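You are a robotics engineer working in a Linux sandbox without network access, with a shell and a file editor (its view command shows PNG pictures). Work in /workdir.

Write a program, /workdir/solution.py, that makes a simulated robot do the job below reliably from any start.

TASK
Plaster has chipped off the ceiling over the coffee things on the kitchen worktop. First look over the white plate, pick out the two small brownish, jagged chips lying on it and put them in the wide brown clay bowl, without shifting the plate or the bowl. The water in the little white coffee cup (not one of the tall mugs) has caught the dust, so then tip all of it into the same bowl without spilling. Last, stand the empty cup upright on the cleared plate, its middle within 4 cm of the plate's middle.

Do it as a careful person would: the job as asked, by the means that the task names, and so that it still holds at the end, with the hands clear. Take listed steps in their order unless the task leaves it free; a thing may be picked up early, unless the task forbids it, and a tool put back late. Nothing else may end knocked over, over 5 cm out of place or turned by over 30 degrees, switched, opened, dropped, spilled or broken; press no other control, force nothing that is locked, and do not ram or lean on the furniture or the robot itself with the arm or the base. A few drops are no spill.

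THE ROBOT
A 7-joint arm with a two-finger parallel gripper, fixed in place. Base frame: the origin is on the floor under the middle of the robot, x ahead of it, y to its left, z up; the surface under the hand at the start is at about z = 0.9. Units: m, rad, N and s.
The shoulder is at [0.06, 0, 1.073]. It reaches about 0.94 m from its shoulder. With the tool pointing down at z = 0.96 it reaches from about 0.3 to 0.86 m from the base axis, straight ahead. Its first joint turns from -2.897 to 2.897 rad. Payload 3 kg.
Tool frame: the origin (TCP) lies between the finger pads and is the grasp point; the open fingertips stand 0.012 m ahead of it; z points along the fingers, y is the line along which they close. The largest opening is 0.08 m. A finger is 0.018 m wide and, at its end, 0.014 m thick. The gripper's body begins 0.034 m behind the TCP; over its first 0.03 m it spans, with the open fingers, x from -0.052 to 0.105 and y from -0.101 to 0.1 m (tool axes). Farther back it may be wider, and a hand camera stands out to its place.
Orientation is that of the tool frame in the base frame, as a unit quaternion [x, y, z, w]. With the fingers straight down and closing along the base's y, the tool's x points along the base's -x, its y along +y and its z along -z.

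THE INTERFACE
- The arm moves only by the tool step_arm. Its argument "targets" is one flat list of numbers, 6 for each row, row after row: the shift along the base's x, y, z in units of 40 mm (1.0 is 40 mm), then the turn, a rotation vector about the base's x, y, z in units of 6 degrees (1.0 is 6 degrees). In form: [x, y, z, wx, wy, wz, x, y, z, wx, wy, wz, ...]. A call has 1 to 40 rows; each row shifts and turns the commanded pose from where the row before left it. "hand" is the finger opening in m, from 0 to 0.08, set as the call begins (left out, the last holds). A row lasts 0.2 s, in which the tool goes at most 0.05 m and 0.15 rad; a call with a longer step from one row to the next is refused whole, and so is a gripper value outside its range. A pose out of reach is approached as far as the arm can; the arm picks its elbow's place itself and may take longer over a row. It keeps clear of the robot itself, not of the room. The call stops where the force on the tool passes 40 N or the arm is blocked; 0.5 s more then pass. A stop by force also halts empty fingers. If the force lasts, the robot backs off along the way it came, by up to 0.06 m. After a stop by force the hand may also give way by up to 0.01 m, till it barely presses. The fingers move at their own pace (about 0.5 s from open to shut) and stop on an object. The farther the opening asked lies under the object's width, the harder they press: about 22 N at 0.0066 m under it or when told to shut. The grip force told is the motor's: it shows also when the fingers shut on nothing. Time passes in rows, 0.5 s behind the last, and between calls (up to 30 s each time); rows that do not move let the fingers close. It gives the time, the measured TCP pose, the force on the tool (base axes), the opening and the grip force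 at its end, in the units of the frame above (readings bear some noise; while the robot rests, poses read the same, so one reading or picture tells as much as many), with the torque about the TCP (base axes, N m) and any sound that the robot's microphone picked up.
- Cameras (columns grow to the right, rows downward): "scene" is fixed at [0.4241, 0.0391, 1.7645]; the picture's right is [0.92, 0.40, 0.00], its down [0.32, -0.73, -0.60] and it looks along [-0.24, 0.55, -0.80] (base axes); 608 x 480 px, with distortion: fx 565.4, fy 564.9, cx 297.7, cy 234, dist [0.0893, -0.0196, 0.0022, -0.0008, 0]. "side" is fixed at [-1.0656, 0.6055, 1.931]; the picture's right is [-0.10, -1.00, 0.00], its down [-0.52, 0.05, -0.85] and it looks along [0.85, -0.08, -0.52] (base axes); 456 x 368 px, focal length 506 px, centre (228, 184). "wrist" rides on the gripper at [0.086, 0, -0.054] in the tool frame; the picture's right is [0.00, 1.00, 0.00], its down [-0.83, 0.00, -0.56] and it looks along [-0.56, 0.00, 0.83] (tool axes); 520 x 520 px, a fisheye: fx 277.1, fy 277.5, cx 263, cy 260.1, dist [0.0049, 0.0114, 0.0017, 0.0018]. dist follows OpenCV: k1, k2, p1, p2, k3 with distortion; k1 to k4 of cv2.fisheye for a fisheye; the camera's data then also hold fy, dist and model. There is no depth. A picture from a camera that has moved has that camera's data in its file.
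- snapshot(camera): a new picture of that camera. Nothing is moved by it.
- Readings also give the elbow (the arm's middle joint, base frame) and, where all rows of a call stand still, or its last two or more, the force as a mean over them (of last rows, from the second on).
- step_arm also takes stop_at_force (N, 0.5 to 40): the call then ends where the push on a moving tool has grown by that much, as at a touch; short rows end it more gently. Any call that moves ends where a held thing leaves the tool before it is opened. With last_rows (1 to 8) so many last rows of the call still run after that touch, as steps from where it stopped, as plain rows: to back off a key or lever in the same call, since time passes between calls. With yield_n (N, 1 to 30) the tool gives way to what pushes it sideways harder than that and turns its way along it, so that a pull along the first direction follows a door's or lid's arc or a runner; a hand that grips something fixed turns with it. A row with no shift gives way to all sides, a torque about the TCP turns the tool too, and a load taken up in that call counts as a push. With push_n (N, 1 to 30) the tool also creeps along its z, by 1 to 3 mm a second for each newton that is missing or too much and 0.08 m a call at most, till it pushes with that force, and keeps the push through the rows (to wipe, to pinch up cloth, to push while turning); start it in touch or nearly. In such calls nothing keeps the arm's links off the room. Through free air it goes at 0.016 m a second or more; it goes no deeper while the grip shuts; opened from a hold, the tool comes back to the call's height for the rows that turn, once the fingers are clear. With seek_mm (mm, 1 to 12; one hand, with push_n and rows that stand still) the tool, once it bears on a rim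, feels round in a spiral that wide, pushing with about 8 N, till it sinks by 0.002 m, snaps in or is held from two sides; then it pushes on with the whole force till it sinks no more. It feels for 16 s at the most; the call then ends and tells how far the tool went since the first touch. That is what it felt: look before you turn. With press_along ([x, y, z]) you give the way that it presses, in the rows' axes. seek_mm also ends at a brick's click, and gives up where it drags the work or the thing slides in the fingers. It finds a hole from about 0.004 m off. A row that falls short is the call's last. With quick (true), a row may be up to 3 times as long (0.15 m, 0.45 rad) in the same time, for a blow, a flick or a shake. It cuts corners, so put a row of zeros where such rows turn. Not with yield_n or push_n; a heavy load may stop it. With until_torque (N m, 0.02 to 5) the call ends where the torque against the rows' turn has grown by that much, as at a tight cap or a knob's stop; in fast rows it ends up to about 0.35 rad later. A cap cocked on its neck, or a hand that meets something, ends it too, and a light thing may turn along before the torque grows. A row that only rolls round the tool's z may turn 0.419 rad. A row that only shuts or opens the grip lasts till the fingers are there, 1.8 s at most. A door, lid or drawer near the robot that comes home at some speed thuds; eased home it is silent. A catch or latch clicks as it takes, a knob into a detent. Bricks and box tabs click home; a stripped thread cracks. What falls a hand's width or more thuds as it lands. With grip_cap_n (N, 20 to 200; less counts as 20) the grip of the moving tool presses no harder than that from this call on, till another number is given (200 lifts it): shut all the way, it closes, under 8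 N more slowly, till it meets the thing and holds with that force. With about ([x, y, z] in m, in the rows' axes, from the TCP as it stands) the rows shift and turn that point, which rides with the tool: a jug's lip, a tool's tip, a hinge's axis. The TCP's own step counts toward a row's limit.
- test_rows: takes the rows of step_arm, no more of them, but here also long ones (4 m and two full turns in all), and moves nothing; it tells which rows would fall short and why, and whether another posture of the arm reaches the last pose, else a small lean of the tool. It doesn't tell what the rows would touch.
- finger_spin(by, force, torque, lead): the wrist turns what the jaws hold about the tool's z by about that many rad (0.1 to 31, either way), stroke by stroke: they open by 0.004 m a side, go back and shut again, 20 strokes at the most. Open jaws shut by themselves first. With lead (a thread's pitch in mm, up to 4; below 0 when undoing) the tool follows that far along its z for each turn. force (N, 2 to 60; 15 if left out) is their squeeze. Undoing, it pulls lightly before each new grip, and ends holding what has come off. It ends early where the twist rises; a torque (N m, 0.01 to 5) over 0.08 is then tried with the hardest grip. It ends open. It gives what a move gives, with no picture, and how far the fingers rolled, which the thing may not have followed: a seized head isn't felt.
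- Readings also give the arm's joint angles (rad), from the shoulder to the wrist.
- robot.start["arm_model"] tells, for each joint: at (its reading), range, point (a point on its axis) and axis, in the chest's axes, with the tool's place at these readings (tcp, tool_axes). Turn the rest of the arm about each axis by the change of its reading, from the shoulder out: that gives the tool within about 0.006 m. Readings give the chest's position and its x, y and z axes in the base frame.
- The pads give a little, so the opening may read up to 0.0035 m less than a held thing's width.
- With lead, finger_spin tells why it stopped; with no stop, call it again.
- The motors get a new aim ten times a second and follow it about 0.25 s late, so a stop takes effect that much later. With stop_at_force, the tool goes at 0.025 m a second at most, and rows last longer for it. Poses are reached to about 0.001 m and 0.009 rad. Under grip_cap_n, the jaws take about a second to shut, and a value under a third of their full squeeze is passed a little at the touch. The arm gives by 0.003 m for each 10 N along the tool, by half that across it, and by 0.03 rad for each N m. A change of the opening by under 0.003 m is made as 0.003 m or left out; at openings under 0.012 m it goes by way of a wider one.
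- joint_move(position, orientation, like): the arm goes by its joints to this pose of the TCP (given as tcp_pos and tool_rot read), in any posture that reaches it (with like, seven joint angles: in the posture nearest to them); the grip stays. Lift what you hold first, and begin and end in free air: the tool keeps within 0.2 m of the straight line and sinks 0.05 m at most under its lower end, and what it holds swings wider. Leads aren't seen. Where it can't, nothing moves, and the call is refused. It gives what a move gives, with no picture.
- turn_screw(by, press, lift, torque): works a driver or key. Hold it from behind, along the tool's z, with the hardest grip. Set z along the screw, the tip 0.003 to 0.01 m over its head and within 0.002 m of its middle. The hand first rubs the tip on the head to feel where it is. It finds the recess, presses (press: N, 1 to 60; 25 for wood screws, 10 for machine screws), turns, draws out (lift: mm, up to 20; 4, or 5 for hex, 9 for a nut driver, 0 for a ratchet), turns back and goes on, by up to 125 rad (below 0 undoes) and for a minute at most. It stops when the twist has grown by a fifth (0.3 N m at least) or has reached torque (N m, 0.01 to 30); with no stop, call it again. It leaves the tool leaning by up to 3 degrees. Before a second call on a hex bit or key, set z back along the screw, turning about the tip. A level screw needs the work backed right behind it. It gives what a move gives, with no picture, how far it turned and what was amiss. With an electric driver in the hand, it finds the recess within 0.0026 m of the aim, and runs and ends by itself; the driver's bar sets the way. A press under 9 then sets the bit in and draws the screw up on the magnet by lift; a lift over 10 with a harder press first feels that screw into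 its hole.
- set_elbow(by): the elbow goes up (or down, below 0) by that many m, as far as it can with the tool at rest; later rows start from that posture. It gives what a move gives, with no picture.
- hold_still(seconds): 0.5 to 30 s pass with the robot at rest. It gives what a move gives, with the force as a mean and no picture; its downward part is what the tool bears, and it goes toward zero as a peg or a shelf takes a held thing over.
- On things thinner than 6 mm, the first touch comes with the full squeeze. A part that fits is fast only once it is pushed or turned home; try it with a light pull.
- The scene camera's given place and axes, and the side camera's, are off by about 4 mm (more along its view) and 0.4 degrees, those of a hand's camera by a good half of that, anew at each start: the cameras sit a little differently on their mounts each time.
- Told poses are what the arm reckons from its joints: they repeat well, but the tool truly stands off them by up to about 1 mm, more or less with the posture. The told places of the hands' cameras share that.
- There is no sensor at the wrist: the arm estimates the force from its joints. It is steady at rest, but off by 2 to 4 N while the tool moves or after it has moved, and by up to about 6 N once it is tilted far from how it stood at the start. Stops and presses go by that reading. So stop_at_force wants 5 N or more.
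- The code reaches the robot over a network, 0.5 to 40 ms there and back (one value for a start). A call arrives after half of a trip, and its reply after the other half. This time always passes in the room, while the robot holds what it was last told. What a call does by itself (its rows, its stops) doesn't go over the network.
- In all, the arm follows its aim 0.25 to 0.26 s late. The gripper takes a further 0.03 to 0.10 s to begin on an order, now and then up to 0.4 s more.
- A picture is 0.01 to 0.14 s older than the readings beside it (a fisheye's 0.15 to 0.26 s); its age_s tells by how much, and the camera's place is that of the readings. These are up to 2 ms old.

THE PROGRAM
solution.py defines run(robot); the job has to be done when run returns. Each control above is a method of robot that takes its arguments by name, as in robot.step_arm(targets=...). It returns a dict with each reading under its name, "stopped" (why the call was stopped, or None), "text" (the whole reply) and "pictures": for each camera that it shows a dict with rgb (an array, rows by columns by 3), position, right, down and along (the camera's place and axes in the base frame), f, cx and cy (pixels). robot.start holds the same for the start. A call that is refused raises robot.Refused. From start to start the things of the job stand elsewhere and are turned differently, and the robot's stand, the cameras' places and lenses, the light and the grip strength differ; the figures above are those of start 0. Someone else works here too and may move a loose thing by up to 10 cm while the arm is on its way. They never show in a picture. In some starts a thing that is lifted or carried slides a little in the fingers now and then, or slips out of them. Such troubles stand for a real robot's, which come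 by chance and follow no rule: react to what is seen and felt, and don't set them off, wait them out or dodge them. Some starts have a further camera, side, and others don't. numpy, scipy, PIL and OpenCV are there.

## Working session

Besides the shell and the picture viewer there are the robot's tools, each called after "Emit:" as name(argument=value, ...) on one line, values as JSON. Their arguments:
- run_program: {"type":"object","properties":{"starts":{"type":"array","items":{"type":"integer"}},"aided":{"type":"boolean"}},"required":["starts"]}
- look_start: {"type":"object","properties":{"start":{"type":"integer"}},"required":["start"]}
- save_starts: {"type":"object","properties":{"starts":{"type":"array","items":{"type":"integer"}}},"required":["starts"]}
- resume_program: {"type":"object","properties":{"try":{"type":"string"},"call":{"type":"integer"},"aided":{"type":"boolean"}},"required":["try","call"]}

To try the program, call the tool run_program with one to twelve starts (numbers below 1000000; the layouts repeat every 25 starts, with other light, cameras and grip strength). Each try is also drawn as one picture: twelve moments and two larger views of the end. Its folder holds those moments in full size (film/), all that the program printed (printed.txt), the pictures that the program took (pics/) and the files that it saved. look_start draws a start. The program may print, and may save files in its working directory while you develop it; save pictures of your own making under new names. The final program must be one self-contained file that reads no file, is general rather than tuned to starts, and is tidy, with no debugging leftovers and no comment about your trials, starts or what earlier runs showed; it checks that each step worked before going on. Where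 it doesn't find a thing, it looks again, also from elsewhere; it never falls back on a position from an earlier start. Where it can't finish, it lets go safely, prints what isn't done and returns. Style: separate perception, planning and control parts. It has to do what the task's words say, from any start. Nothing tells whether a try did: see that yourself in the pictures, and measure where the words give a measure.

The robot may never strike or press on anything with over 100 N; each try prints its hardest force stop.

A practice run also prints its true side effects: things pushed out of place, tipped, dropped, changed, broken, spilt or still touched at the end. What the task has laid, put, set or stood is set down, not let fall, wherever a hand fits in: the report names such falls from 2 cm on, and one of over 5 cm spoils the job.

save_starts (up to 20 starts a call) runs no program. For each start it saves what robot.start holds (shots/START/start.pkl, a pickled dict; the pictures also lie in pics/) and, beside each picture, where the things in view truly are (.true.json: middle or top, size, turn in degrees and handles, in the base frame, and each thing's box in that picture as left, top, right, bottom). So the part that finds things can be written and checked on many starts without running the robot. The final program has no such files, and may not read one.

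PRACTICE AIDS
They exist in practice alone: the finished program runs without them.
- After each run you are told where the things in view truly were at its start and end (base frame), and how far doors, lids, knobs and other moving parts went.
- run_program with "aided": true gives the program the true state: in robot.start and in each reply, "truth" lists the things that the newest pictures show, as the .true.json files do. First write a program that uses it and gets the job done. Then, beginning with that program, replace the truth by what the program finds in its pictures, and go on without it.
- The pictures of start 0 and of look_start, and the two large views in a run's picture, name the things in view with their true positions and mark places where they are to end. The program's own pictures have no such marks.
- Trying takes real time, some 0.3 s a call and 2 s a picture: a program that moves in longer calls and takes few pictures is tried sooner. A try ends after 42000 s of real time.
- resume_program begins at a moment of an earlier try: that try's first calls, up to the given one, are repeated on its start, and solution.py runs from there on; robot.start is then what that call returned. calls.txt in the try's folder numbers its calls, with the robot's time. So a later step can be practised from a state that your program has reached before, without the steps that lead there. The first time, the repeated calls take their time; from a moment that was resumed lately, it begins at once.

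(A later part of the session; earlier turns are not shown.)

```bash
cd /workdir; ls; wc -l src/*; cat src/a_head.py src/b_perception.py
```

```text
dev
old
pics
runs
shots
solution.py
src
start0
v
   61 src/a_head.py
  268 src/b_perception.py
  256 src/c_planning.py
  123 src/d_control.py
  304 src/e_job.py
    5 src/f_debug.py
 1017 total
"""Clear two plaster chips into the clay bowl, empty the coffee cup there, stand the cup on the plate."""
from dataclasses import dataclass, replace
from itertools import product

import cv2
import numpy as np
from scipy.spatial import cKDTree
from scipy.spatial.transform import Rotation

# The worktop and the crockery (m); heights count from the floor.
WORKTOP = 0.90
PLATE_RADIUS, PLATE_RIM = 0.095, WORKTOP + 0.017
WELL_RADIUS, WELL_FLOOR = 0.056, WORKTOP + 0.008
BOWL_RADIUS, BOWL_RIM, BOWL_FLOOR = 0.098, WORKTOP + 0.061, WORKTOP + 0.006
CUP_RADIUS, CUP_HEIGHT, HANDLE_REACH = 0.030, 0.052, 0.052
CHIPS, CHIP_HEIGHT = 2, 0.007

# The robot (m).
SHOULDER = np.array([0.06, 0.0, 1.073])
FINGERTIP = 0.012
FULL_OPENING = 0.08
UP = np.array([0.0, 0.0, 1.0])


def heading(angle):
    return np.array([np.cos(angle), np.sin(angle)])


def azimuth(vector):
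    return float(np.arctan2(vector[1], vector[0]))


def wrap(angle):
    return (angle + np.pi) % (2 * np.pi) - np.pi


def at(xy, z):
    """Points over xy (one or many) at height z."""
    xy = np.asarray(xy, float)[..., :2]
    return np.concatenate([xy, np.broadcast_to(z, xy.shape[:-1])[..., None]], axis=-1)


def apart(a, b):
    """Level distance between points."""
    return np.linalg.norm(np.asarray(a)[..., :2] - np.asarray(b)[..., :2], axis=-1)


@dataclass
class Pose:
    position: np.ndarray
    rotation: Rotation

    def to_base(self, points):
        return np.asarray(points) @ self.rotation.as_matrix().T + self.position

    def to_local(self, points):
        return (np.asarray(points) - self.position) @ self.rotation.as_matrix()

    def shifted(self, by):
        return Pose(self.position + by, self.rotation)


# ---------------------------------------------------------------- perception

LIGHT, WARM, RED, SEEN = range(4)
AROUND = np.linspace(0, 2 * np.pi, 90, endpoint=False)


class Picture:
    """A calibrated picture, sampled at points of the base frame.

    Its layers are log brightness, log red over blue, log red over green, and whether a pixel shows the room.
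    """

    def __init__(self, data, tool=None, opening=FULL_OPENING, offset=np.zeros(3)):
        self.data = data
        self.tool = tool
        self.position = np.array(data["position"], float)
        self.axes = np.array([data["right"], data["down"], data["along"]], float)
        rgb = cv2.GaussianBlur(np.asarray(data["rgb"], np.float32), (0, 0), 0.7)
        red, green, blue = cv2.split(np.log(rgb + 6))
        seen = (cv2.erode(rgb.max(axis=2), np.ones((3, 3))) > 3).astype(np.float32)
        if tool is not None:
            self._hide_hand(seen, opening)
            self.position += tool.rotation.apply(offset)
        self.layers = cv2.merge([green, red - blue, red - green, seen])

    def _hide_hand(self, seen, opening):
        half = opening / 2
        parts = [[(x, y, z) for x, z in ((0.029, -0.034), (-0.05, -0.034), (0.029, -0.09)) for y in (y0, y0 + 0.04)]
                 for y0 in np.arange(-0.12, 0.1, 0.04)]
        for side in (-1, 1):
            tip = product((-0.012, 0.012), (half - 0.002, half + 0.016), (FINGERTIP + 0.002, -0.012))
            root = product((-0.012, 0.016), (half + 0.01, half + 0.036), (-0.034,))
            parts.append([(x, side * y, z) for x, y, z in (*tip, *root)])
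        for part in parts:
            corners = self.project(self.tool.to_base(part)).round().astype(np.int32)
            cv2.fillConvexPoly(seen, cv2.convexHull(corners), 0)

    def project(self, points):
        x, y, z = np.moveaxis((np.asarray(points) - self.position) @ self.axes.T, -1, 0)
        k = self.data.get("dist")
        if self.data.get("model") == "fisheye":
            r = np.hypot(x, y) + 1e-9
            angle = np.arctan2(r, z)
            scale = angle * np.polyval([*k[3::-1], 1], angle ** 2) / r
            u, v = x * scale, y * scale
        else:
            depth = np.maximum(z, 0.7 * np.hypot(x, y) + 1e-6)
            u, v = x / depth, y / depth
            if k is not None:
                r2 = u * u + v * v
                scale = np.polyval([k[4], k[1], k[0], 1], r2)
                u, v = (u * scale + 2 * k[2] * u * v + k[3] * (r2 + 2 * u * u),
                        v * scale + 2 * k[3] * u * v + k[2] * (r2 + 2 * v * v))
        f = self.data["f"]
        return np.stack([f * u + self.data["cx"], self.data.get("fy", f) * v + self.data["cy"]], axis=-1)

    def rays(self):
        """Direction of each pixel of the hand camera's fisheye, in the base frame."""
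        rows, columns = np.indices(self.layers.shape[:2])
        u, v = (columns - self.data["cx"]) / self.data["f"], (rows - self.data["cy"]) / self.data["fy"]
        angles = np.linspace(0, 1.6, 200)
        r = np.hypot(u, v) + 1e-9
        angle = np.interp(r, angles * np.polyval([*self.data["dist"][3::-1], 1], angles ** 2), angles)
        return np.dstack([u / r * np.sin(angle), v / r * np.sin(angle), np.cos(angle)]) @ self.axes

    def sample(self, points):
        """The layers at a two-dimensional array of points, as [layer, row, column]."""
        pixels = self.project(points).astype(np.float32)
        values = cv2.remap(self.layers, pixels, None, cv2.INTER_LINEAR, borderMode=cv2.BORDER_REPLICATE)
        inside = ((pixels > 0) & (pixels < np.array(self.layers.shape[1::-1]) - 1)).all(axis=-1)
        values[..., SEEN] = inside & (values[..., SEEN] > 0.99)
        return np.moveaxis(values, -1, 0).copy()


def grid(centre, half, step):
    ticks = np.arange(-round(half / step), round(half / step) + 1) * step
    return np.stack(np.meshgrid(centre[0] + ticks, centre[1] + ticks), axis=-1)


def ramp(value, low, high):
    return np.clip((value - low) / (high - low), 0, 1)


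def white(layers):
    return ramp(layers[WARM], 0.55, 0.35) * ramp(layers[LIGHT], 3.3, 3.8) * layers[SEEN]


def clay(layers):
    return ramp(layers[RED], 0.30, 0.40) * ramp(layers[WARM], 0.45, 0.65) * layers[SEEN]


@dataclass
class Vessel:
    """A round thing: its edges are (radius, layer, sign of the outward change), its scores the least that count."""
    name: str
    rim: float
    colour: object
    edges: tuple
    step: float
    far_score: float
    close_score: float


PLATE = Vessel("plate", PLATE_RIM, white, ((PLATE_RADIUS, WARM, 1),), 0.003, 0.5, 0.25)
BOWL = Vessel("bowl", BOWL_RIM, clay, ((BOWL_RADIUS, RED, -1),), 0.004, 0.27, 0.05)
CUP = Vessel("cup", WORKTOP + CUP_HEIGHT, white,
             ((CUP_RADIUS + 0.001, LIGHT, -1), (CUP_RADIUS - 0.003, LIGHT, 1)), 0.0015, 0.3, 0.2)


def likeness(picture, vessel, places):
    """For each place of a grid, how well the vessel's rim and colour show around it (0 to 1)."""
    layers = picture.sample(at(places, vessel.rim))
    outer = vessel.edges[0][0]
    offsets = grid((0, 0), outer + 2 * vessel.step, vessel.step)
    radius = np.linalg.norm(offsets, axis=-1) + 1e-9
    seen = cv2.erode(layers[SEEN], np.ones((5, 5)))
    score = 0
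    for edge, layer, sign in vessel.edges:
        smooth = cv2.GaussianBlur(layers[layer], (0, 0), 0.7)
        slope = np.array(np.gradient(smooth)[::-1])
        slope *= seen / (np.hypot(*slope) + 0.025)
        ring = np.exp(-0.5 * ((radius - edge) / (0.7 * vessel.step)) ** 2)
        for axis in range(2):
            score += sign * cv2.filter2D(slope[axis], -1, ring * offsets[..., axis] / radius / ring.sum())
    disc = radius < 0.85 * outer
    colour = cv2.filter2D(vessel.colour(layers), -1, disc / disc.sum())
    return np.maximum(score / len(vessel.edges), 0) * colour


def spot(pictures, vessel, centre, half):
    """Likely places of a vessel within a square, best first, as (score, place)."""
    places = grid(centre, half + vessel.edges[0][0], vessel.step)
    score = np.mean([likeness(picture, vessel, places) for picture in pictures], axis=0)
    peaks = (score == cv2.dilate(score, np.ones((25, 25)))) & (score > 0.05)
    return sorted(zip(score[peaks], places[peaks]), key=lambda found: -found[0])


def trace_rim(picture, vessel, centre):
    """Fit a circle to the rim near a rough centre: (centre, radius, share of the rim that shows on it)."""
    radius, rays = vessel.edges[0][0], heading(AROUND).T
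    design = np.column_stack([rays, np.ones(len(rays))])
    pitch = vessel.step / 6
    for reach in (12, 8):
        along = np.arange(-reach - 4, reach + 5) * pitch
        strength, seen = 0, True
        for edge, layer, sign in vessel.edges:
            layers = picture.sample(at(centre + rays[:, None] * (edge + along)[:, None], vessel.rim))
            strength += sign * np.gradient(cv2.GaussianBlur(layers[layer], (0, 0), 1.5, sigmaY=0.5), axis=1)[:, 4:-4]
            seen &= layers[SEEN].all(axis=1)
        miss = along[4:-4][strength.argmax(axis=1)]
        usable = seen & (strength.max(axis=1) > 0.008)
        if usable.mean() < 0.3:
            return centre, radius, 0.0
        weight = usable.astype(float)
        for _ in range(10):
            fit = np.linalg.lstsq(design * weight[:, None], miss * weight, rcond=None)[0]
            error = miss - design @ fit
            weight = usable / (1 + (error / (3 * pitch)) ** 2)
        centre = centre + fit[:2]
    return centre, radius + fit[2], float(np.mean(usable & (abs(error) < 5 * pitch)))


def measure(picture, vessel, near):
    """(centre, radius) of a vessel in a close picture, or None if it doesn't show near that place."""
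    for score, rough in spot([picture], vessel, near, 0.12)[:1]:
        centre, radius, share = trace_rim(picture, vessel, rough)
        log('measure', vessel.name, round(score, 2), centre, round(radius, 4), round(share, 2))
        if score > vessel.close_score and share > 0.35 and abs(radius / vessel.edges[0][0] - 1) < 0.08:
            return centre, radius
    return None


def camera_offset(views, near):
    """Mounting error of the hand camera (tool axes) from two views of the plate with the hand turned half round."""
    rims = [measure(view, PLATE, near) for view in views]
    if None in rims or apart(rims[0][0], rims[1][0]) > 0.02:
        return None
    stretch = PLATE_RADIUS / np.mean([radius for _, radius in rims]) - 1
    a, b = (centre + (centre - view.position[:2]) * stretch for (centre, _), view in zip(rims, views))
    return views[0].tool.rotation.inv().apply(at((b - a) / 2, stretch * (views[0].position[2] - PLATE_RIM)))


def plate_colour(picture, plate):
    """The layers of plain white, as this camera shows it."""
    return np.median(picture.sample(at(grid(plate, 0.035, 0.003), WELL_FLOOR)), axis=(1, 2))


@dataclass
class Chip:
    centre: np.ndarray
    outline: np.ndarray


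def find_chips(picture, plain, centre, radius, floor):
    """Small brown patches within a radius of the centre, on a surface at the given height."""
    step = 0.0006
    places = grid(centre, radius + 0.02, step)
    layers = picture.sample(at(places, floor + CHIP_HEIGHT / 2))
    light, warm, red = (cv2.GaussianBlur(layers[k], (0, 0), 1) - plain[k] for k in (LIGHT, WARM, RED))
    brown = (abs(warm - 0.33) < 0.17) & (red > 0.03) & (red < 0.06 + 0.4 * warm) & (light < -0.1) & (layers[SEEN] > 0)
    brown = cv2.morphologyEx(brown.astype(np.uint8), cv2.MORPH_OPEN, cv2.getStructuringElement(cv2.MORPH_ELLIPSE, (7, 7)))
    count, labels = cv2.connectedComponents(brown)
    chips = []
    for label in range(1, count):
        patch = places[labels == label]
        middle = patch.mean(axis=0)
        if 50e-6 < len(patch) * step ** 2 < 450e-6 and apart(patch, middle).max() < 0.02 and apart(middle, centre) < radius:
            chips.append(Chip(middle, cv2.convexHull(patch.astype(np.float32))[:, 0]))
    return chips


def wood_around(picture, plain, place):
    """Share of the ground around a place that is bare wooden worktop."""
    layers = picture.sample(at(place + np.multiply.outer((0.017, 0.022), heading(AROUND).T), WORKTOP))
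    warm, red = layers[WARM] - plain[WARM], layers[RED] - plain[RED]
    return float(np.mean((warm > 0.5) & (red < 0.45 * warm) & (layers[SEEN] > 0)))


def water_share(picture, plain, cup, rim):
    """Share of the cup's mouth that shows the blue of water."""
    places = grid(cup, CUP_RADIUS, 0.001)
    warm = picture.sample(at(places, rim))[WARM] - plain[WARM]
    return float(np.mean(warm[apart(places, cup) < CUP_RADIUS - 0.005] < -0.05))


def find_handle(picture, cup, rim):
    """Direction of the cup's handle, the spoke that stands out most from the ground, and by how much it does."""
    bearings = np.radians(np.arange(0, 360, 2))
    out, across = heading(bearings).T[:, None], heading(bearings + np.pi / 2).T[:, None]
    spokes = cup + out * np.linspace(CUP_RADIUS + 0.005, HANDLE_REACH - 0.004, 12)[:, None]
    middle, *sides = (picture.sample(at(spokes + across * side, rim - 0.008)) for side in (0, -0.006, 0.006))
    contrast = [(side[WARM] - middle[WARM] + 0.7 * (middle[LIGHT] - side[LIGHT])) * side[SEEN] for side in sides]
    score = (np.clip(np.minimum(*contrast), 0, 0.5) * middle[SEEN]).mean(axis=1)
    score = np.convolve(np.r_[score[-2:], score, score[:2]], np.ones(5) / 5, "valid")
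    best = score.argmax()
    rival = score[abs(wrap(bearings - bearings[best])) > 0.4].max()
    return bearings[best], score[best] - rival


def standing_things(reference, others, centre):
    """Points on whatever stands up from the worktop, by matching a picture with others at a range of heights."""
    def standardise(image):
        image = image - cv2.blur(image, (7, 7))
        spread = np.sqrt(np.maximum(cv2.blur(image * image, (7, 7)), 0))
        return image / (spread + 0.01), spread

    rays = reference.rays()
    light, texture = standardise(reference.layers[..., LIGHT])
    heights = np.arange(WORKTOP - 0.1, WORKTOP + 0.22, 0.005)
    scores = []
    for z in heights:
        points = reference.position + rays * ((z - reference.position[2]) / np.minimum(rays[..., 2:], -0.1))
        matches = []
        for other in others:
            layers = other.sample(points)
            matches.append(cv2.blur(light * standardise(layers[LIGHT])[0] * layers[SEEN], (7, 7)))
        scores.append(np.sort(matches, axis=0)[-2:].mean(axis=0))
    scores = np.array(scores)
    top, z = scores.max(axis=0), heights[scores.argmax(axis=0)]
    rival = np.where(abs(heights[:, None, None] - z) > 0.018, scores, -1).max(axis=0)
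    points = reference.position + rays * ((z - reference.position[2]) / np.minimum(rays[..., 2], -0.1))[..., None]
    sure = (top > 0.45) & (top - rival > 0.12) & (cv2.erode(reference.layers[..., SEEN], np.ones((9, 9))) > 0)
    points = points[sure & (z > WORKTOP + 0.03) & (z < heights[-2]) & (apart(points, centre) < 0.6)]
    cells, counts = np.unique((points / 0.012).round(), axis=0, return_counts=True)
    points = cells[counts >= 8] * 0.012
    return points[cKDTree(points).query_ball_point(points, 0.03, return_length=True) >= 5]
```

```bash
cd /workdir; cat src/c_planning.py src/d_control.py
```

```text
# ------------------------------------------------------------------ planning

TRAVEL = WORKTOP + 0.13             # tool height at which the hand passes over cups, mugs and the bowl
CARRY = BOWL_RIM + 0.03             # and at which the fingers take a chip over the bowl's rim
GRIP_DEPTH = 0.013                  # of the finger pads under the cup's rim
TWISTS = np.radians(np.arange(80, 371, 5))      # hand yaws the last joint allows, counted from the arm's bearing
TILTS = np.radians(np.arange(0, 126, 5))        # of the cup as it pours
ANY_LEAN = (0.0, -0.2, 0.2, -0.4)
HAND_BOXES = np.array([                         # low and high corners in the tool frame, without the fingers
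    [[-0.032, -0.102, -0.100], [0.032, 0.102, -0.034]],
    [[0.060, -0.016, -0.075], [0.105, 0.016, -0.040]],
    [[-0.052, -0.016, -0.064], [-0.030, 0.016, -0.034]],
    [[-0.046, -0.050, -0.160], [0.046, 0.050, -0.100]],
    [[-0.055, -0.090, -0.290], [0.055, 0.090, -0.160]],
])


def bearing(position):
    return azimuth(np.asarray(position)[:2] - SHOULDER[:2])


def hand_pose(position, yaw, lean=0.0, roll=0.0):
    """Fingers down with the camera side toward yaw; a lean lowers the camera side, a roll one finger."""
    return Pose(np.asarray(position, float), Rotation.from_euler("ZXY", [yaw, np.pi + roll, -lean]))


def hand_angles(pose):
    """Yaw, lean and roll of a hand pose, the yaw unwound into the range of the last joint."""
    x, y, z = pose.rotation.as_matrix().T
    seam = bearing(pose.position) + np.pi / 4
    yaw = seam + (azimuth(y) + np.pi / 2 - seam) % (2 * np.pi)
    return np.array([yaw, np.arctan2(-x[2], -z[2]), -np.arcsin(y[2])])


def twist(pose):
    return hand_angles(pose)[0] - bearing(pose.position)


def overhead(pose, z=TRAVEL):
    return Pose(at(pose.position, max(pose.position[2], z)), pose.rotation)


def between(start, goal, shares):
    a, b = (np.r_[pose.position, hand_angles(pose)] for pose in (start, goal))
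    return [hand_pose(point[:3], *point[3:]) for point in a + np.outer(shares, b - a)]


def straight_path(start, goal, stride, turn):
    """Poses from start to goal that begin and end gently, no farther apart than stride (m) and turn (rad)."""
    length = np.linalg.norm(goal.position - start.position)
    angle = np.linalg.norm(hand_angles(goal) - hand_angles(start))
    count = int(np.ceil(1.5 * max(length / stride, angle / turn, 0.5)))
    shares = np.arange(1, count + 1) / count
    return between(start, goal, shares ** 2 * (3 - 2 * shares))


def in_reach(pose):
    """Whether the wrist, 0.207 m behind the tool and 0.088 m beside its axis, is within the arm's span."""
    x, y, z = pose.to_local(SHOULDER)
    return np.hypot(np.hypot(x, y) - 0.088, z + 0.207) < 0.703


def approachable(pose):
    """Whether the arm can hold the pose and come down on it from travel height."""
    return TWISTS[0] - 0.05 <= twist(pose) <= TWISTS[-1] + 0.05 and in_reach(pose) and in_reach(overhead(pose))


def clearance(pose, obstacles):
    """Least distance from the hand and wrist (not the fingers) to the obstacle points and the worktop."""
    middle, half = HAND_BOXES.mean(axis=1), np.ptp(HAND_BOXES, axis=1) / 2
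    lowest = pose.to_base(middle)[:, 2] - half @ abs(pose.rotation.as_matrix()[2])
    gaps = abs(pose.to_local(obstacles)[:, None] - middle) - half
    distance = np.linalg.norm(np.maximum(gaps, 0), axis=2) + np.minimum(gaps.max(axis=2), 0)
    return min(distance.min(initial=1.0), lowest.min() - WORKTOP - 0.02)


def lifted_clear(pose, obstacles, gap):
    """The pose, raised as far as it takes to clear the obstacles."""
    while clearance(pose, obstacles) < gap:
        pose = pose.shifted(0.001 * UP)
    return pose


def crowding(pose, obstacles, wanted=0.03):
    """Cost of a pose for coming closer to things than wanted."""
    gap = clearance(pose, obstacles)
    return 10 * max(0.0, 1 - gap / wanted) + 30 * (gap < 0.001)


def effort(now, pose):
    """Cost of a pose for the turn that it takes and for bringing the last joint near an end."""
    cramp = max(0.0, abs(twist(pose) - TWISTS.mean()) - np.radians(110))
    return 0.3 * abs(hand_angles(pose)[0] - hand_angles(now)[0]) + 3 * cramp


def cheapest(options):
    """The plans of (cost, plan) pairs, the cheapest first."""
    return [plan for _, plan in sorted(options, key=lambda option: option[0])]


def circle(centre, radius, z):
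    return at(centre + radius * heading(AROUND).T, z)


class Layout:
    """Where things were last seen."""

    def __init__(self):
        self.place = {}
        self.others = np.empty((0, 3))

    def ground(self, points):
        """Height of the plate, or of the worktop beside it, under the points."""
        radius = apart(points, self.place["plate"])
        profile = np.interp(radius, (WELL_RADIUS, PLATE_RADIUS), (WELL_FLOOR, PLATE_RIM))
        return np.where(radius < PLATE_RADIUS, profile, WORKTOP)

    def standing(self, vessel):
        """The vessel with its rim as high as it is at its place."""
        if vessel.name == "cup" and "cup" in self.place:
            return replace(vessel, rim=float(self.ground(self.place["cup"])) + CUP_HEIGHT)
        return vessel

    def add_others(self, points):
        """Keep the points that belong to none of the job's vessels, as columns down to the worktop."""
        for name, radius in (("plate", PLATE_RADIUS), ("bowl", BOWL_RADIUS), ("cup", HANDLE_REACH)):
            points = points[apart(points, self.place[name]) > radius + 0.02]
        columns = np.concatenate([points - UP * drop for drop in np.arange(0, 0.2, 0.024)])
        self.others = np.unique(columns[columns[:, 2] > WORKTOP + 0.02].round(3), axis=0)

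    def rim(self, vessel):
        radius = HANDLE_REACH if vessel.name == "cup" else vessel.edges[0][0] + 0.002
        return circle(self.place[vessel.name], radius, self.standing(vessel).rim)

    def obstacles(self, without=()):
        rims = [self.rim(vessel) for vessel in (PLATE, BOWL, CUP) if vessel.name in self.place and vessel not in without]
        return np.concatenate([self.others, *rims])


def plan_survey(centre):
    """Viewpoints in a cross on the robot's side of the centre, looking outward; the middle one is last."""
    out = bearing(centre)
    middle = at(centre - 0.09 * heading(out), WORKTOP + 0.32)
    side, rise = at(0.07 * heading(out + np.pi / 2), 0.0), at(0.03 * heading(out), 0.04)
    return [hand_pose(middle + shift, out + np.pi, np.radians(25)) for shift in (side, rise, -side, -rise, 0)]


def plan_plate_views(plate):
    """Two looks at the plate with the hand turned half round between them."""
    yaws = bearing(plate) + np.radians([270, 90])
    return [hand_pose(at(plate - 0.03 * heading(yaw), TRAVEL + 0.01), yaw) for yaw in yaws]


def plan_route(now, goal, layout):
    """Waypoints to the goal: none, unless the hand has to do its turning over the plate for lack of room."""
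    def room(route):
        poses = [pose for leg in zip([now, *route], route) for pose in between(*leg, np.linspace(0.1, 0.9, 9))]
        return min(0.02, *(clearance(pose, layout.others) for pose in poses))

    middle = at(layout.place["plate"], goal.position[2])
    over_plate = [hand_pose(middle, bearing(middle) + twist(pose), *hand_angles(pose)[1:]) for pose in (now, goal)]
    return max([goal], [*over_plate, goal], key=room)


def plan_over(target, z, now, obstacles, ahead=0.0, leans=ANY_LEAN):
    """Poses with a target that far ahead of the fingers on the camera side, best first."""
    for lean in leans:
        options = []
        for yaw in bearing(target) + TWISTS:
            pose = hand_pose(at(target - ahead * heading(yaw), z), yaw, lean)
            if approachable(pose):
                options.append((crowding(pose, obstacles) + effort(now, pose), pose))
        if options:
            return cheapest(options)
    return []


def plan_sweep(layout):
    """Viewpoints that show the worktop all round the plate and the bowl."""
    plate, bowl = layout.place["plate"], layout.place["bowl"]
    views = [hand_pose(at(place, TRAVEL), bearing(place) + np.radians(turn))
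             for place in ((plate + bowl) / 2, plate, bowl - 0.04 * heading(bearing(bowl))) for turn in (100, 190, 280)]
    return [pose for pose in views if approachable(pose) and clearance(pose, layout.others) > 0.02]


def plan_chip_grasps(chip, margin, now, layout):
    """(pose, opening) pairs that close across the chip's narrow side, with the fingertips flush with the ground.

    Where the palm needs room, the hand leans away with the edge of its fingertips on the ground.
    """
    obstacles, options = layout.obstacles(), []
    placings = ((0.0, 0.0), (-0.003, 0.0), (0.003, 0.0), (0.004, -0.2), (0.005, -0.38))
    for yaw, (shift, lean) in product(bearing(chip.centre) + TWISTS, placings):
        across = heading(yaw - np.pi / 2)
        spread = (chip.outline - chip.centre) @ across
        centre = chip.centre + across * (spread.max() + spread.min()) / 2 + shift * heading(yaw)
        opening = np.ptp(spread) + margin
        tips = np.array([(x, side * (opening / 2 + y), FINGERTIP)
                         for x, side, y in product((-0.009, 0.009), (-1, 1), (0.0, 0.012))])
        heights = layout.ground(hand_pose(at(centre, 0.0), yaw).to_base(tips))
        slope = np.clip(np.linalg.lstsq(tips, heights, rcond=None)[0][:2], -0.3, 0.3)
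        pose = hand_pose(at(centre, 0.0), yaw, lean - slope[0], -slope[1])
        pose = pose.shifted(-pose.rotation.apply([0, 0, FINGERTIP]))
        level = (layout.ground(pose.to_base(tips)) - pose.to_base(tips)[:, 2]).max()
        pose = pose.shifted(level * UP)
        if approachable(pose) and clearance(pose, obstacles) > 0.001:
            misfit = opening + 2 * (level - layout.ground(chip.centre)) + 0.2 * abs(shift)
            options.append((1000 * misfit + crowding(pose, obstacles, 0.012) + effort(now, pose), (pose, opening)))
    return cheapest(options)


def plan_release(lying, now, layout):
    """Poses with the fingers deep in the bowl, beside the chips lying there, and the palm just clear of its rim."""
    bowl = layout.place["bowl"]
    spots = bowl + grid((0, 0), 0.018, 0.006).reshape(-1, 2)
    room = np.min([apart(spots, chip.centre) for chip in lying] + [np.full(len(spots), 0.03)], axis=0)
    stretch = np.maximum(apart(spots, SHOULDER) - 0.755, 0)
    best = spots[np.argmax(room - 0.3 * apart(spots, bowl) - stretch)]
    poses = plan_over(best, BOWL_RIM - 0.032, now, layout.obstacles(without=(BOWL,)))
    return [lifted_clear(pose, layout.rim(BOWL), 0.0035) for pose in poses[:1]]


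def plan_cup_grasps(handle, now, layout):
    """Grasps across the cup from above, the handle clear of the fingers and of the lip that will pour."""
    place = at(layout.place["cup"], layout.standing(CUP).rim - GRIP_DEPTH)
    obstacles, options = layout.obstacles(without=(CUP,)), []
    for yaw, lean in product(bearing(place) + TWISTS, (18, 12, 6, 0)):
        off = np.degrees(abs(wrap(handle - yaw)))
        pose = hand_pose(place, yaw, np.radians(lean))
        if (off < 52 or 128 < off < 150) and approachable(pose):
            options.append((crowding(pose, obstacles) + (off / 50) ** 2 + (18 - lean) / 4 + effort(now, pose), pose))
    return cheapest(options)


def pouring_pose(lip, yaw, lean, tilt):
    """The hand's pose with the cup, gripped at that lean, tipped away from the camera side about its lip."""
    lip_in_tool = hand_pose(np.zeros(3), 0.0, lean).to_local([-CUP_RADIUS, 0, GRIP_DEPTH])
    pose = hand_pose(lip, yaw, lean - tilt)
    return pose.shifted(-pose.rotation.apply(lip_in_tool))


def plan_pours(lean, layout):
    """Pouring paths, one pose for each of TILTS, with the lip as low over the bowl as the hand allows."""
    bowl, rim, others = layout.place["bowl"], layout.rim(BOWL), layout.obstacles(without=(CUP, BOWL))
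    options = []
    for turn, nearer in product(np.radians([95, 85, 105, 120, 135, 265, 280, 295, 310]), (0.01, 0.025, 0.04)):
        yaw = bearing(bowl) + turn
        lip = bowl + 0.015 * heading(yaw) - nearer * heading(bearing(bowl))
        heights = BOWL_RIM + 0.04 * np.maximum(1 - TILTS / 0.7, 0)
        path = [lifted_clear(pouring_pose(at(lip, z), yaw, lean, tilt), rim, 0.011) for z, tilt in zip(heights, TILTS)]
        if all(in_reach(pose) for pose in (overhead(path[0]), *path)):
            tightest = max(crowding(pose, others) for pose in path[::3])
            options.append((tightest + abs(turn - np.pi / 2) + 40 * nearer, path))
    return cheapest(options)


# ------------------------------------------------------------------- control

MOST_ROWS = 40
CREEP = 0.009                       # the last stretch before an expected touch, taken a millimetre a row


class Trouble(Exception):
    """A step can't be done."""


class Slipped(Trouble):
    """The held thing has left the fingers."""


@dataclass
class Hold:
    """How a thing was gripped, and the opening under which it is gone."""
    grasp: Pose
    least_opening: float


class Arm:
    """Moves the hand, and keeps the newest readings."""

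    def __init__(self, robot):
        self.robot = robot
        self.reading = robot.start
        self.hold = None
        self.camera_offset = np.zeros(3)

    @property
    def pose(self):
        return Pose(np.array(self.reading["tcp_pos"], float), Rotation.from_quat(self.reading["tool_rot"]))

    @property
    def opening(self):
        return self.reading["gripper_width"]

    def picture(self, camera="wrist"):
        data = self.robot.snapshot(camera=camera)["pictures"][camera]
        return Picture(data, self.pose, self.opening, self.camera_offset) if camera == "wrist" else Picture(data)

    def _rows(self, poses):
        return [float(value) for a, b in zip([self.pose, *poses], poses) for value in (
            *(b.position - a.position) / 0.04, *(b.rotation * a.rotation.inv()).as_rotvec() / np.radians(6))]

    def can_follow(self, poses):
        return "fall short" not in self.robot.test_rows(targets=self._rows(poses))["text"]

    def is_at(self, goal):
        return (np.linalg.norm(self.pose.position - goal.position) < 0.005
                and (goal.rotation * self.pose.rotation.inv()).magnitude() < 0.05)

    def follow(self, poses, **options):
        """One row for each pose; tells whether they all ran."""
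        for first in range(0, len(poses), MOST_ROWS):
            self.reading = self.robot.step_arm(targets=self._rows(poses[first:first + MOST_ROWS]), **options)
            log('  rows', len(poses), self.reading['tcp_pos'], 'err', np.round((self.pose.position - poses[min(first + 40, len(poses)) - 1].position) * 1000, 1), 'F', self.reading['contact_force'], 'w', self.opening, self.reading['gripper_force'], 'q', self.reading['joint angles'], 'el', self.reading['elbow'], self.reading['stopped'] or '')
            if self.hold and self.opening < self.hold.least_opening:
                self.hold = None
                raise Slipped("it keeps slipping out of the fingers")
            if self.reading["stopped"]:
                return False
        return True

    def move(self, goal, gently=False, **options):
        """A straight move that ends at rest, so that a picture taken next matches the readings."""
        stride, turn = (0.022, 0.11) if gently else (0.045, 0.13)
        for _ in range(4):
            path = straight_path(self.pose, goal, stride, turn)
            if len(path) > MOST_ROWS - 2:
                self.move(path[len(path) // 2], gently, **options)
                continue
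            self.follow(path + [goal] * 2, **options)
            if self.is_at(goal):
                return
        raise Trouble("the arm doesn't get where it has to go")

    def rise(self, z=TRAVEL):
        if self.pose.position[2] < z - 0.006:
            self.move(overhead(self.pose, z), gently=True)

    def lower(self, goal, overshoot=0.0):
        """Feel the way down to the goal, or that far past it; gives the height over the goal where this ended.

        The force reading drifts while the arm moves, so an early stop counts only if it comes again.
        """
        creep, stop = CREEP, np.inf
        for _ in range(5):
            height = self.pose.position[2] - goal.position[2]
            heights = np.r_[np.arange(height - 0.005, creep, -0.005), np.arange(min(creep, height), -overshoot, -0.001)]
            free = self.follow([goal.shifted(UP * z) for z in (*heights, -overshoot)], stop_at_force=5)
            height = self.pose.position[2] - goal.position[2]
            if free or height < 0.002 or abs(height - stop) < 0.002:
                break
            creep, stop = max(CREEP, height + 0.004), height
            self.follow([self.pose.shifted(0.004 * UP)] * 2)
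        return height

    def grip(self, force, least_opening):
        """Shut the fingers with that force; tells whether they hold something at least that wide."""
        self.follow([self.pose] * 6, hand=0.0, grip_cap_n=force)
        if self.opening > least_opening:
            self.hold = Hold(self.pose, least_opening)
        return self.hold is not None

    def open(self, opening):
        self.hold = None
        self.follow([self.pose] * 3, hand=opening)

    def tip(self, path, seconds):
        """Slowly along a pouring path, wait at its end, and come back; tells whether the end was reached."""
        slow = [pose for leg in zip(path, path[1:]) for pose in between(*leg, (1 / 3, 2 / 3, 1))]
        reached = self.follow(slow) and self.is_at(path[-1])
        if reached:
            self.reading = self.robot.hold_still(seconds=seconds)
            log('tipped', self.picture() and self.picture('scene') and '')
        last = int(np.argmin([(pose.rotation * self.pose.rotation.inv()).magnitude() for pose in path]))
        self.move(path[last], gently=True)
        self.follow(path[last::-1])
        return reached
```

```bash
cd /workdir; cat src/e_job.py src/f_debug.py; cat dev/build.sh
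```

```text
# ------------------------------------------------------------------- the job

CHIP_FORCE, CUP_FORCE = 20, 30      # N; plaster crumbles in a hard grip


def first(plans, trouble):
    if not plans:
        raise Trouble(trouble)
    return plans[0]


class Job:
    def __init__(self, robot):
        self.arm = Arm(robot)
        self.layout = Layout()
        self.fixed_cameras = [name for name in robot.start["pictures"] if name != "wrist"]
        self.plain = None           # the plate's white in the hand camera
        self.cup_lean = None        # of the hand against the cup, while it has it
        self.pours = 0

    # Getting about and looking

    @property
    def has_cup(self):
        return self.arm.hold is not None and self.cup_lean is not None

    def travel(self, goal, **options):
        """Straight up out of the crockery first, then across."""
        self.arm.rise(goal.position[2])
        for waypoint in plan_route(self.arm.pose, goal, self.layout):
            self.arm.move(waypoint, gently=self.has_cup, **options)

    def lookouts(self):
        """Pictures from ever more places: the fixed cameras, then the hand camera from high up."""
        for camera in self.fixed_cameras:
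            yield self.arm.picture(camera)
        yield self.arm.picture()
        middle = bearing(self.layout.place.get("plate", self.arm.pose.position))
        lean = self.cup_lean if self.has_cup else 0.3
        self.arm.rise()
        for turn in (0, -0.5, -1.0, 0.5):
            place = SHOULDER[:2] + 0.42 * heading(middle + turn)
            if self.arm.pose.position[2] < WORKTOP + 0.25:
                self.arm.move(Pose(at(place, self.arm.pose.position[2]), self.arm.pose.rotation), gently=True)
            self.arm.move(hand_pose(at(place, WORKTOP + 0.33), middle + turn + np.pi, lean), gently=True)
            yield self.arm.picture()
            yield self.arm.picture(self.fixed_cameras[0])

    def search(self, vessel, refuted=()):
        """Note the rough place of a vessel, anywhere in reach but at the places where it wasn't."""
        for picture in self.lookouts():
            for score, place in spot([picture], vessel, SHOULDER, 0.85):
                new = all(apart(place, wrong) > 0.02 for wrong in refuted)
                if score > vessel.far_score and 0.3 < apart(place, SHOULDER) < 0.9 and new:
                    log('search', vessel.name, score, place)
                    self.layout.place[vessel.name] = place
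                    return place
        raise Trouble(f"the {vessel.name} is nowhere to be seen")

    def sight(self, picture, vessel):
        """Measure a vessel in a close picture; gives how far it is from its last place, or None if it doesn't show."""
        last = self.layout.place[vessel.name]
        rim = measure(picture, self.layout.standing(vessel), last)
        if rim is None:
            return None
        self.layout.place[vessel.name] = rim[0]
        return apart(rim[0], last)

    def still_there(self, vessel, tolerance):
        shift = self.sight(self.arm.picture(), vessel)
        return shift is not None and shift < tolerance

    def look_at(self, vessel, ahead, **options):
        """Bring the hand over a vessel until a picture shows it there; gives that picture."""
        missed = []
        for _ in range(6):
            aim = self.layout.place[vessel.name]
            leans = (self.cup_lean,) if self.has_cup else ANY_LEAN
            poses = plan_over(aim, TRAVEL, self.arm.pose, self.layout.others, ahead, leans)
            self.travel(first(poses, f"the {vessel.name} is out of reach"), **options)
            picture = self.arm.picture()
            shift = self.sight(picture, vessel)
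            if shift is None:
                self.search(vessel, refuted=missed)
                missed.append(aim)
            elif shift < 0.025:
                return picture
        raise Trouble(f"the {vessel.name} doesn't show from close by")

    def survey(self):
        """Find the vessels, map what else stands around, and calibrate the hand camera on the plate."""
        views = []
        for pose in plan_survey(self.search(PLATE)):
            self.arm.move(pose)
            views.append(self.arm.picture())
        for vessel in (PLATE, BOWL, CUP):
            self.search(vessel)
        self.layout.add_others(standing_things(views[-1], views[:-1], self.layout.place["plate"]))
        for _ in range(3):
            pair = []
            for pose in plan_plate_views(self.layout.place["plate"]):
                self.arm.move(pose)
                pair.append(self.arm.picture())
            offset = camera_offset(pair, self.layout.place["plate"])
            if offset is not None:
                log('offset', offset)
                self.sight(pair[1], PLATE)
                self.plain = plate_colour(pair[1], self.layout.place["plate"])
                self.arm.camera_offset = offset
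                return
            self.search(PLATE)
        raise Trouble("the plate doesn't show from close by")

    # The chips

    def chips_on_plate(self):
        picture = self.look_at(PLATE, 0.03)
        return find_chips(picture, self.plain, self.layout.place["plate"], PLATE_RADIUS, WELL_FLOOR)

    def chips_in_bowl(self):
        picture = self.look_at(BOWL, 0.015)
        return find_chips(picture, self.plain, self.layout.place["bowl"], 0.07, BOWL_FLOOR)

    def chips_on_worktop(self, centre, radius, least_wood):
        picture = self.arm.picture()
        return [chip for chip in find_chips(picture, self.plain, centre, radius, WORKTOP)
                if wood_around(picture, self.plain, chip.centre) > least_wood
                and apart(self.layout.others, chip.centre).min(initial=1.0) > 0.03]

    def stray_chips(self):
        """A chip that has come to lie on the worktop; it has to show again from right above."""
        for view in plan_sweep(self.layout):
            self.travel(view, hand=FULL_OPENING)
            for chip in self.chips_on_worktop(view.position, 0.22, 0.55):
                for pose in plan_over(chip.centre, TRAVEL, self.arm.pose, self.layout.others, 0.04)[:1]:
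                    self.travel(pose)
                    chips = self.chips_on_worktop(chip.centre, 0.01, 0.4)
                    log('EVENT stray', chip.centre, [c.centre for c in chips])
                    if chips:
                        return chips
        return []

    def pick_chip(self, chip, margin):
        """Pinch a chip with the fingertips on the ground beside it; tells whether it is held."""
        grasp, opening = first(plan_chip_grasps(chip, margin, self.arm.pose, self.layout), "a chip lies out of reach")
        log('chip', chip.centre, 'twist', np.degrees(twist(grasp)), 'angles', np.degrees(hand_angles(grasp)), 'open', opening, 'z', grasp.position[2], 'gap', clearance(grasp, self.layout.obstacles()))
        self.travel(overhead(grasp), hand=opening)
        self.arm.move(grasp.shifted(0.04 * UP))
        if not find_chips(self.arm.picture(), self.plain, chip.centre, 0.005, float(self.layout.ground(chip.centre))):
            log('EVENT chip not seen again')
            return False
        height = self.arm.lower(grasp, overshoot=0.004)
        log('touch', round(height * 1000, 1))
        if height < 0.002 and self.arm.grip(CHIP_FORCE, 0.002):
            self.arm.rise(CARRY)
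            return True
        log('EVENT chip missed')
        self.arm.open(opening)
        return False

    def lay_chip(self, lying):
        """Lower the held chip into the bowl as far as the hand fits, and let go."""
        for _ in range(4):
            goal = first(plan_release(lying, self.arm.pose, self.layout), "the bowl is out of reach")
            log('release', goal.position, np.degrees(hand_angles(goal)))
            self.travel(overhead(goal, CARRY))
            if self.still_there(BOWL, 0.01) and self.arm.lower(goal) < 0.006:
                self.arm.open(0.03)
                return
            log('EVENT release put off')
            lying = self.chips_in_bowl()
        raise Trouble("the hand doesn't get into the bowl")

    def clear_plate(self):
        """Move chips until the plate is bare and the bowl has them all."""
        misses = laid = 0
        for _ in range(14):
            lying, chips = self.chips_in_bowl(), self.chips_on_plate()
            log('in bowl', len(lying), 'on plate', [c.centre for c in chips])
            if not chips and len(lying) < CHIPS:
                chips = self.stray_chips()
            if not chips:
                # Two chips that touch show as one.
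                if len(lying) >= CHIPS or lying and laid >= CHIPS:
                    return
                raise Trouble("a chip is nowhere to be seen")
            try:
                if self.pick_chip(chips[misses // 2 % len(chips)], 0.012 + 0.003 * (misses % 3)):
                    self.lay_chip(lying)
                    misses, laid = 0, laid + 1
                else:
                    misses += 1
            except Slipped:
                log('EVENT chip slipped', self.arm.pose.position)
        raise Trouble("a chip can't be picked up")

    # The cup

    def pick_cup(self, picture):
        """Grip the cup that the picture shows and lift it; tells whether it is held."""
        handle, margin = find_handle(picture, self.layout.place["cup"], self.layout.standing(CUP).rim)
        grasp = first(plan_cup_grasps(handle, self.arm.pose, self.layout), "the cup is out of reach")
        log('handle', np.degrees(handle), margin, 'grasp', np.degrees(hand_angles(grasp)), 'twist', np.degrees(twist(grasp)), 'gap', clearance(grasp, self.layout.obstacles(without=(CUP,))))
        self.travel(overhead(grasp))
        if not self.still_there(CUP, 0.007):
            log('EVENT cup not there')
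            return False
        self.arm.move(grasp.shifted(0.04 * UP))
        log('low check', measure(self.arm.picture(), self.layout.standing(CUP), self.layout.place['cup']), grasp.position)
        if self.arm.lower(grasp) < 0.004 and self.arm.grip(CUP_FORCE, 0.05):
            self.cup_lean = hand_angles(self.arm.pose)[1]
            self.arm.rise()
            return True
        log('EVENT cup missed')
        self.arm.open(FULL_OPENING)
        return False

    def pour(self):
        """Tip the held cup out over the bowl."""
        for _ in range(4):
            paths = plan_pours(self.cup_lean, self.layout)
            self.travel(overhead(first(paths, "the bowl is out of reach")[0]))
            if not self.still_there(BOWL, 0.012):
                log('EVENT bowl not there')
                self.look_at(BOWL, 0.03)
                continue
            path = next((path for path in paths if self.arm.can_follow(path)), None)
            if path is None:
                break
            log('pour twist', np.degrees(twist(path[0])), [p is path for p in paths].index(True), [round(p.position[2], 3) for p in path[::3]], min(clearance(p, self.layout.obstacles(without=(CUP, BOWL))) for p in path))
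            self.travel(overhead(path[0]))
            self.arm.move(path[0], gently=True)
            if self.still_there(BOWL, 0.015) and self.arm.tip(path, seconds=3):
                self.pours += 1
                return
            log('EVENT pour put off')
        raise Trouble("the arm can't tip the cup over the bowl")

    def stand_cup(self):
        """Set the held cup down in the middle of the plate."""
        for _ in range(3):
            self.look_at(PLATE, 0.04)
            poses = plan_over(self.layout.place["plate"], WELL_FLOOR + CUP_HEIGHT - GRIP_DEPTH, self.arm.pose,
                              self.layout.obstacles(without=(CUP,)), leans=(self.cup_lean,))
            goal = first(poses, "the plate is out of reach")
            self.travel(overhead(goal))
            self.arm.move(goal.shifted(0.04 * UP), gently=True)
            log('low plate', measure(self.arm.picture(), PLATE, self.layout.place['plate']), goal.position)
            height = self.arm.lower(goal, overshoot=0.012)
            log('set down', round(height * 1000, 1))
            self.layout.place["cup"] = goal.position[:2]
            self.arm.open(FULL_OPENING)
            return

    def empty_cup(self):
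        """Handle the cup until it is seen standing empty on the plate."""
        for _ in range(8):
            self.cup_lean = None
            picture = self.look_at(CUP, 0.05, hand=FULL_OPENING)
            cup, rim = self.layout.place["cup"], self.layout.standing(CUP).rim
            wet = self.pours == 0 or water_share(picture, self.plain, cup, rim) > 0.5
            log('water', water_share(picture, self.plain, cup, rim), 'off plate', apart(cup, self.layout.place["plate"]))
            if not wet and apart(cup, self.layout.place["plate"]) < 0.025:
                return
            try:
                if self.pick_cup(picture):
                    if wet:
                        self.pour()
                    self.stand_cup()
            except Slipped:
                log('EVENT cup slipped')
                self.arm.open(FULL_OPENING)
        raise Trouble("the cup doesn't come to stand empty on the plate")

    # Finishing

    def withdraw(self):
        """Put back what is still held, and take the hand away."""
        if self.arm.hold:
            grasp = self.arm.hold.grasp
            self.travel(overhead(grasp))
            self.arm.lower(grasp, overshoot=0.004)
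            self.arm.open(FULL_OPENING if self.has_cup else 0.03)
        self.arm.rise()


def run(robot):
    job = Job(robot)
    steps = [(job.survey, "looking over the worktop"),
             (job.clear_plate, "putting the chips in the bowl"),
             (job.empty_cup, "emptying the cup and standing it on the plate")]
    try:
        while steps:
            steps[0][0]()
            steps.pop(0)
    except (Trouble, robot.Refused) as trouble:
        print(f"Stopped: {trouble}. Not done: {', '.join(name for _, name in steps)}.")
    try:
        job.withdraw()
    except (Trouble, robot.Refused) as trouble:
        print(f"The hand isn't clear: {trouble}.")
    log('bowl', job.look_at(BOWL, 0.015) and '')


def log(*values):
    with open("log.txt", "a") as file, np.printoptions(precision=4, suppress=True, linewidth=250):
        print(*values, file=file)
cd /workdir; cat src/[a-z]_*.py > dev/sol.py
```

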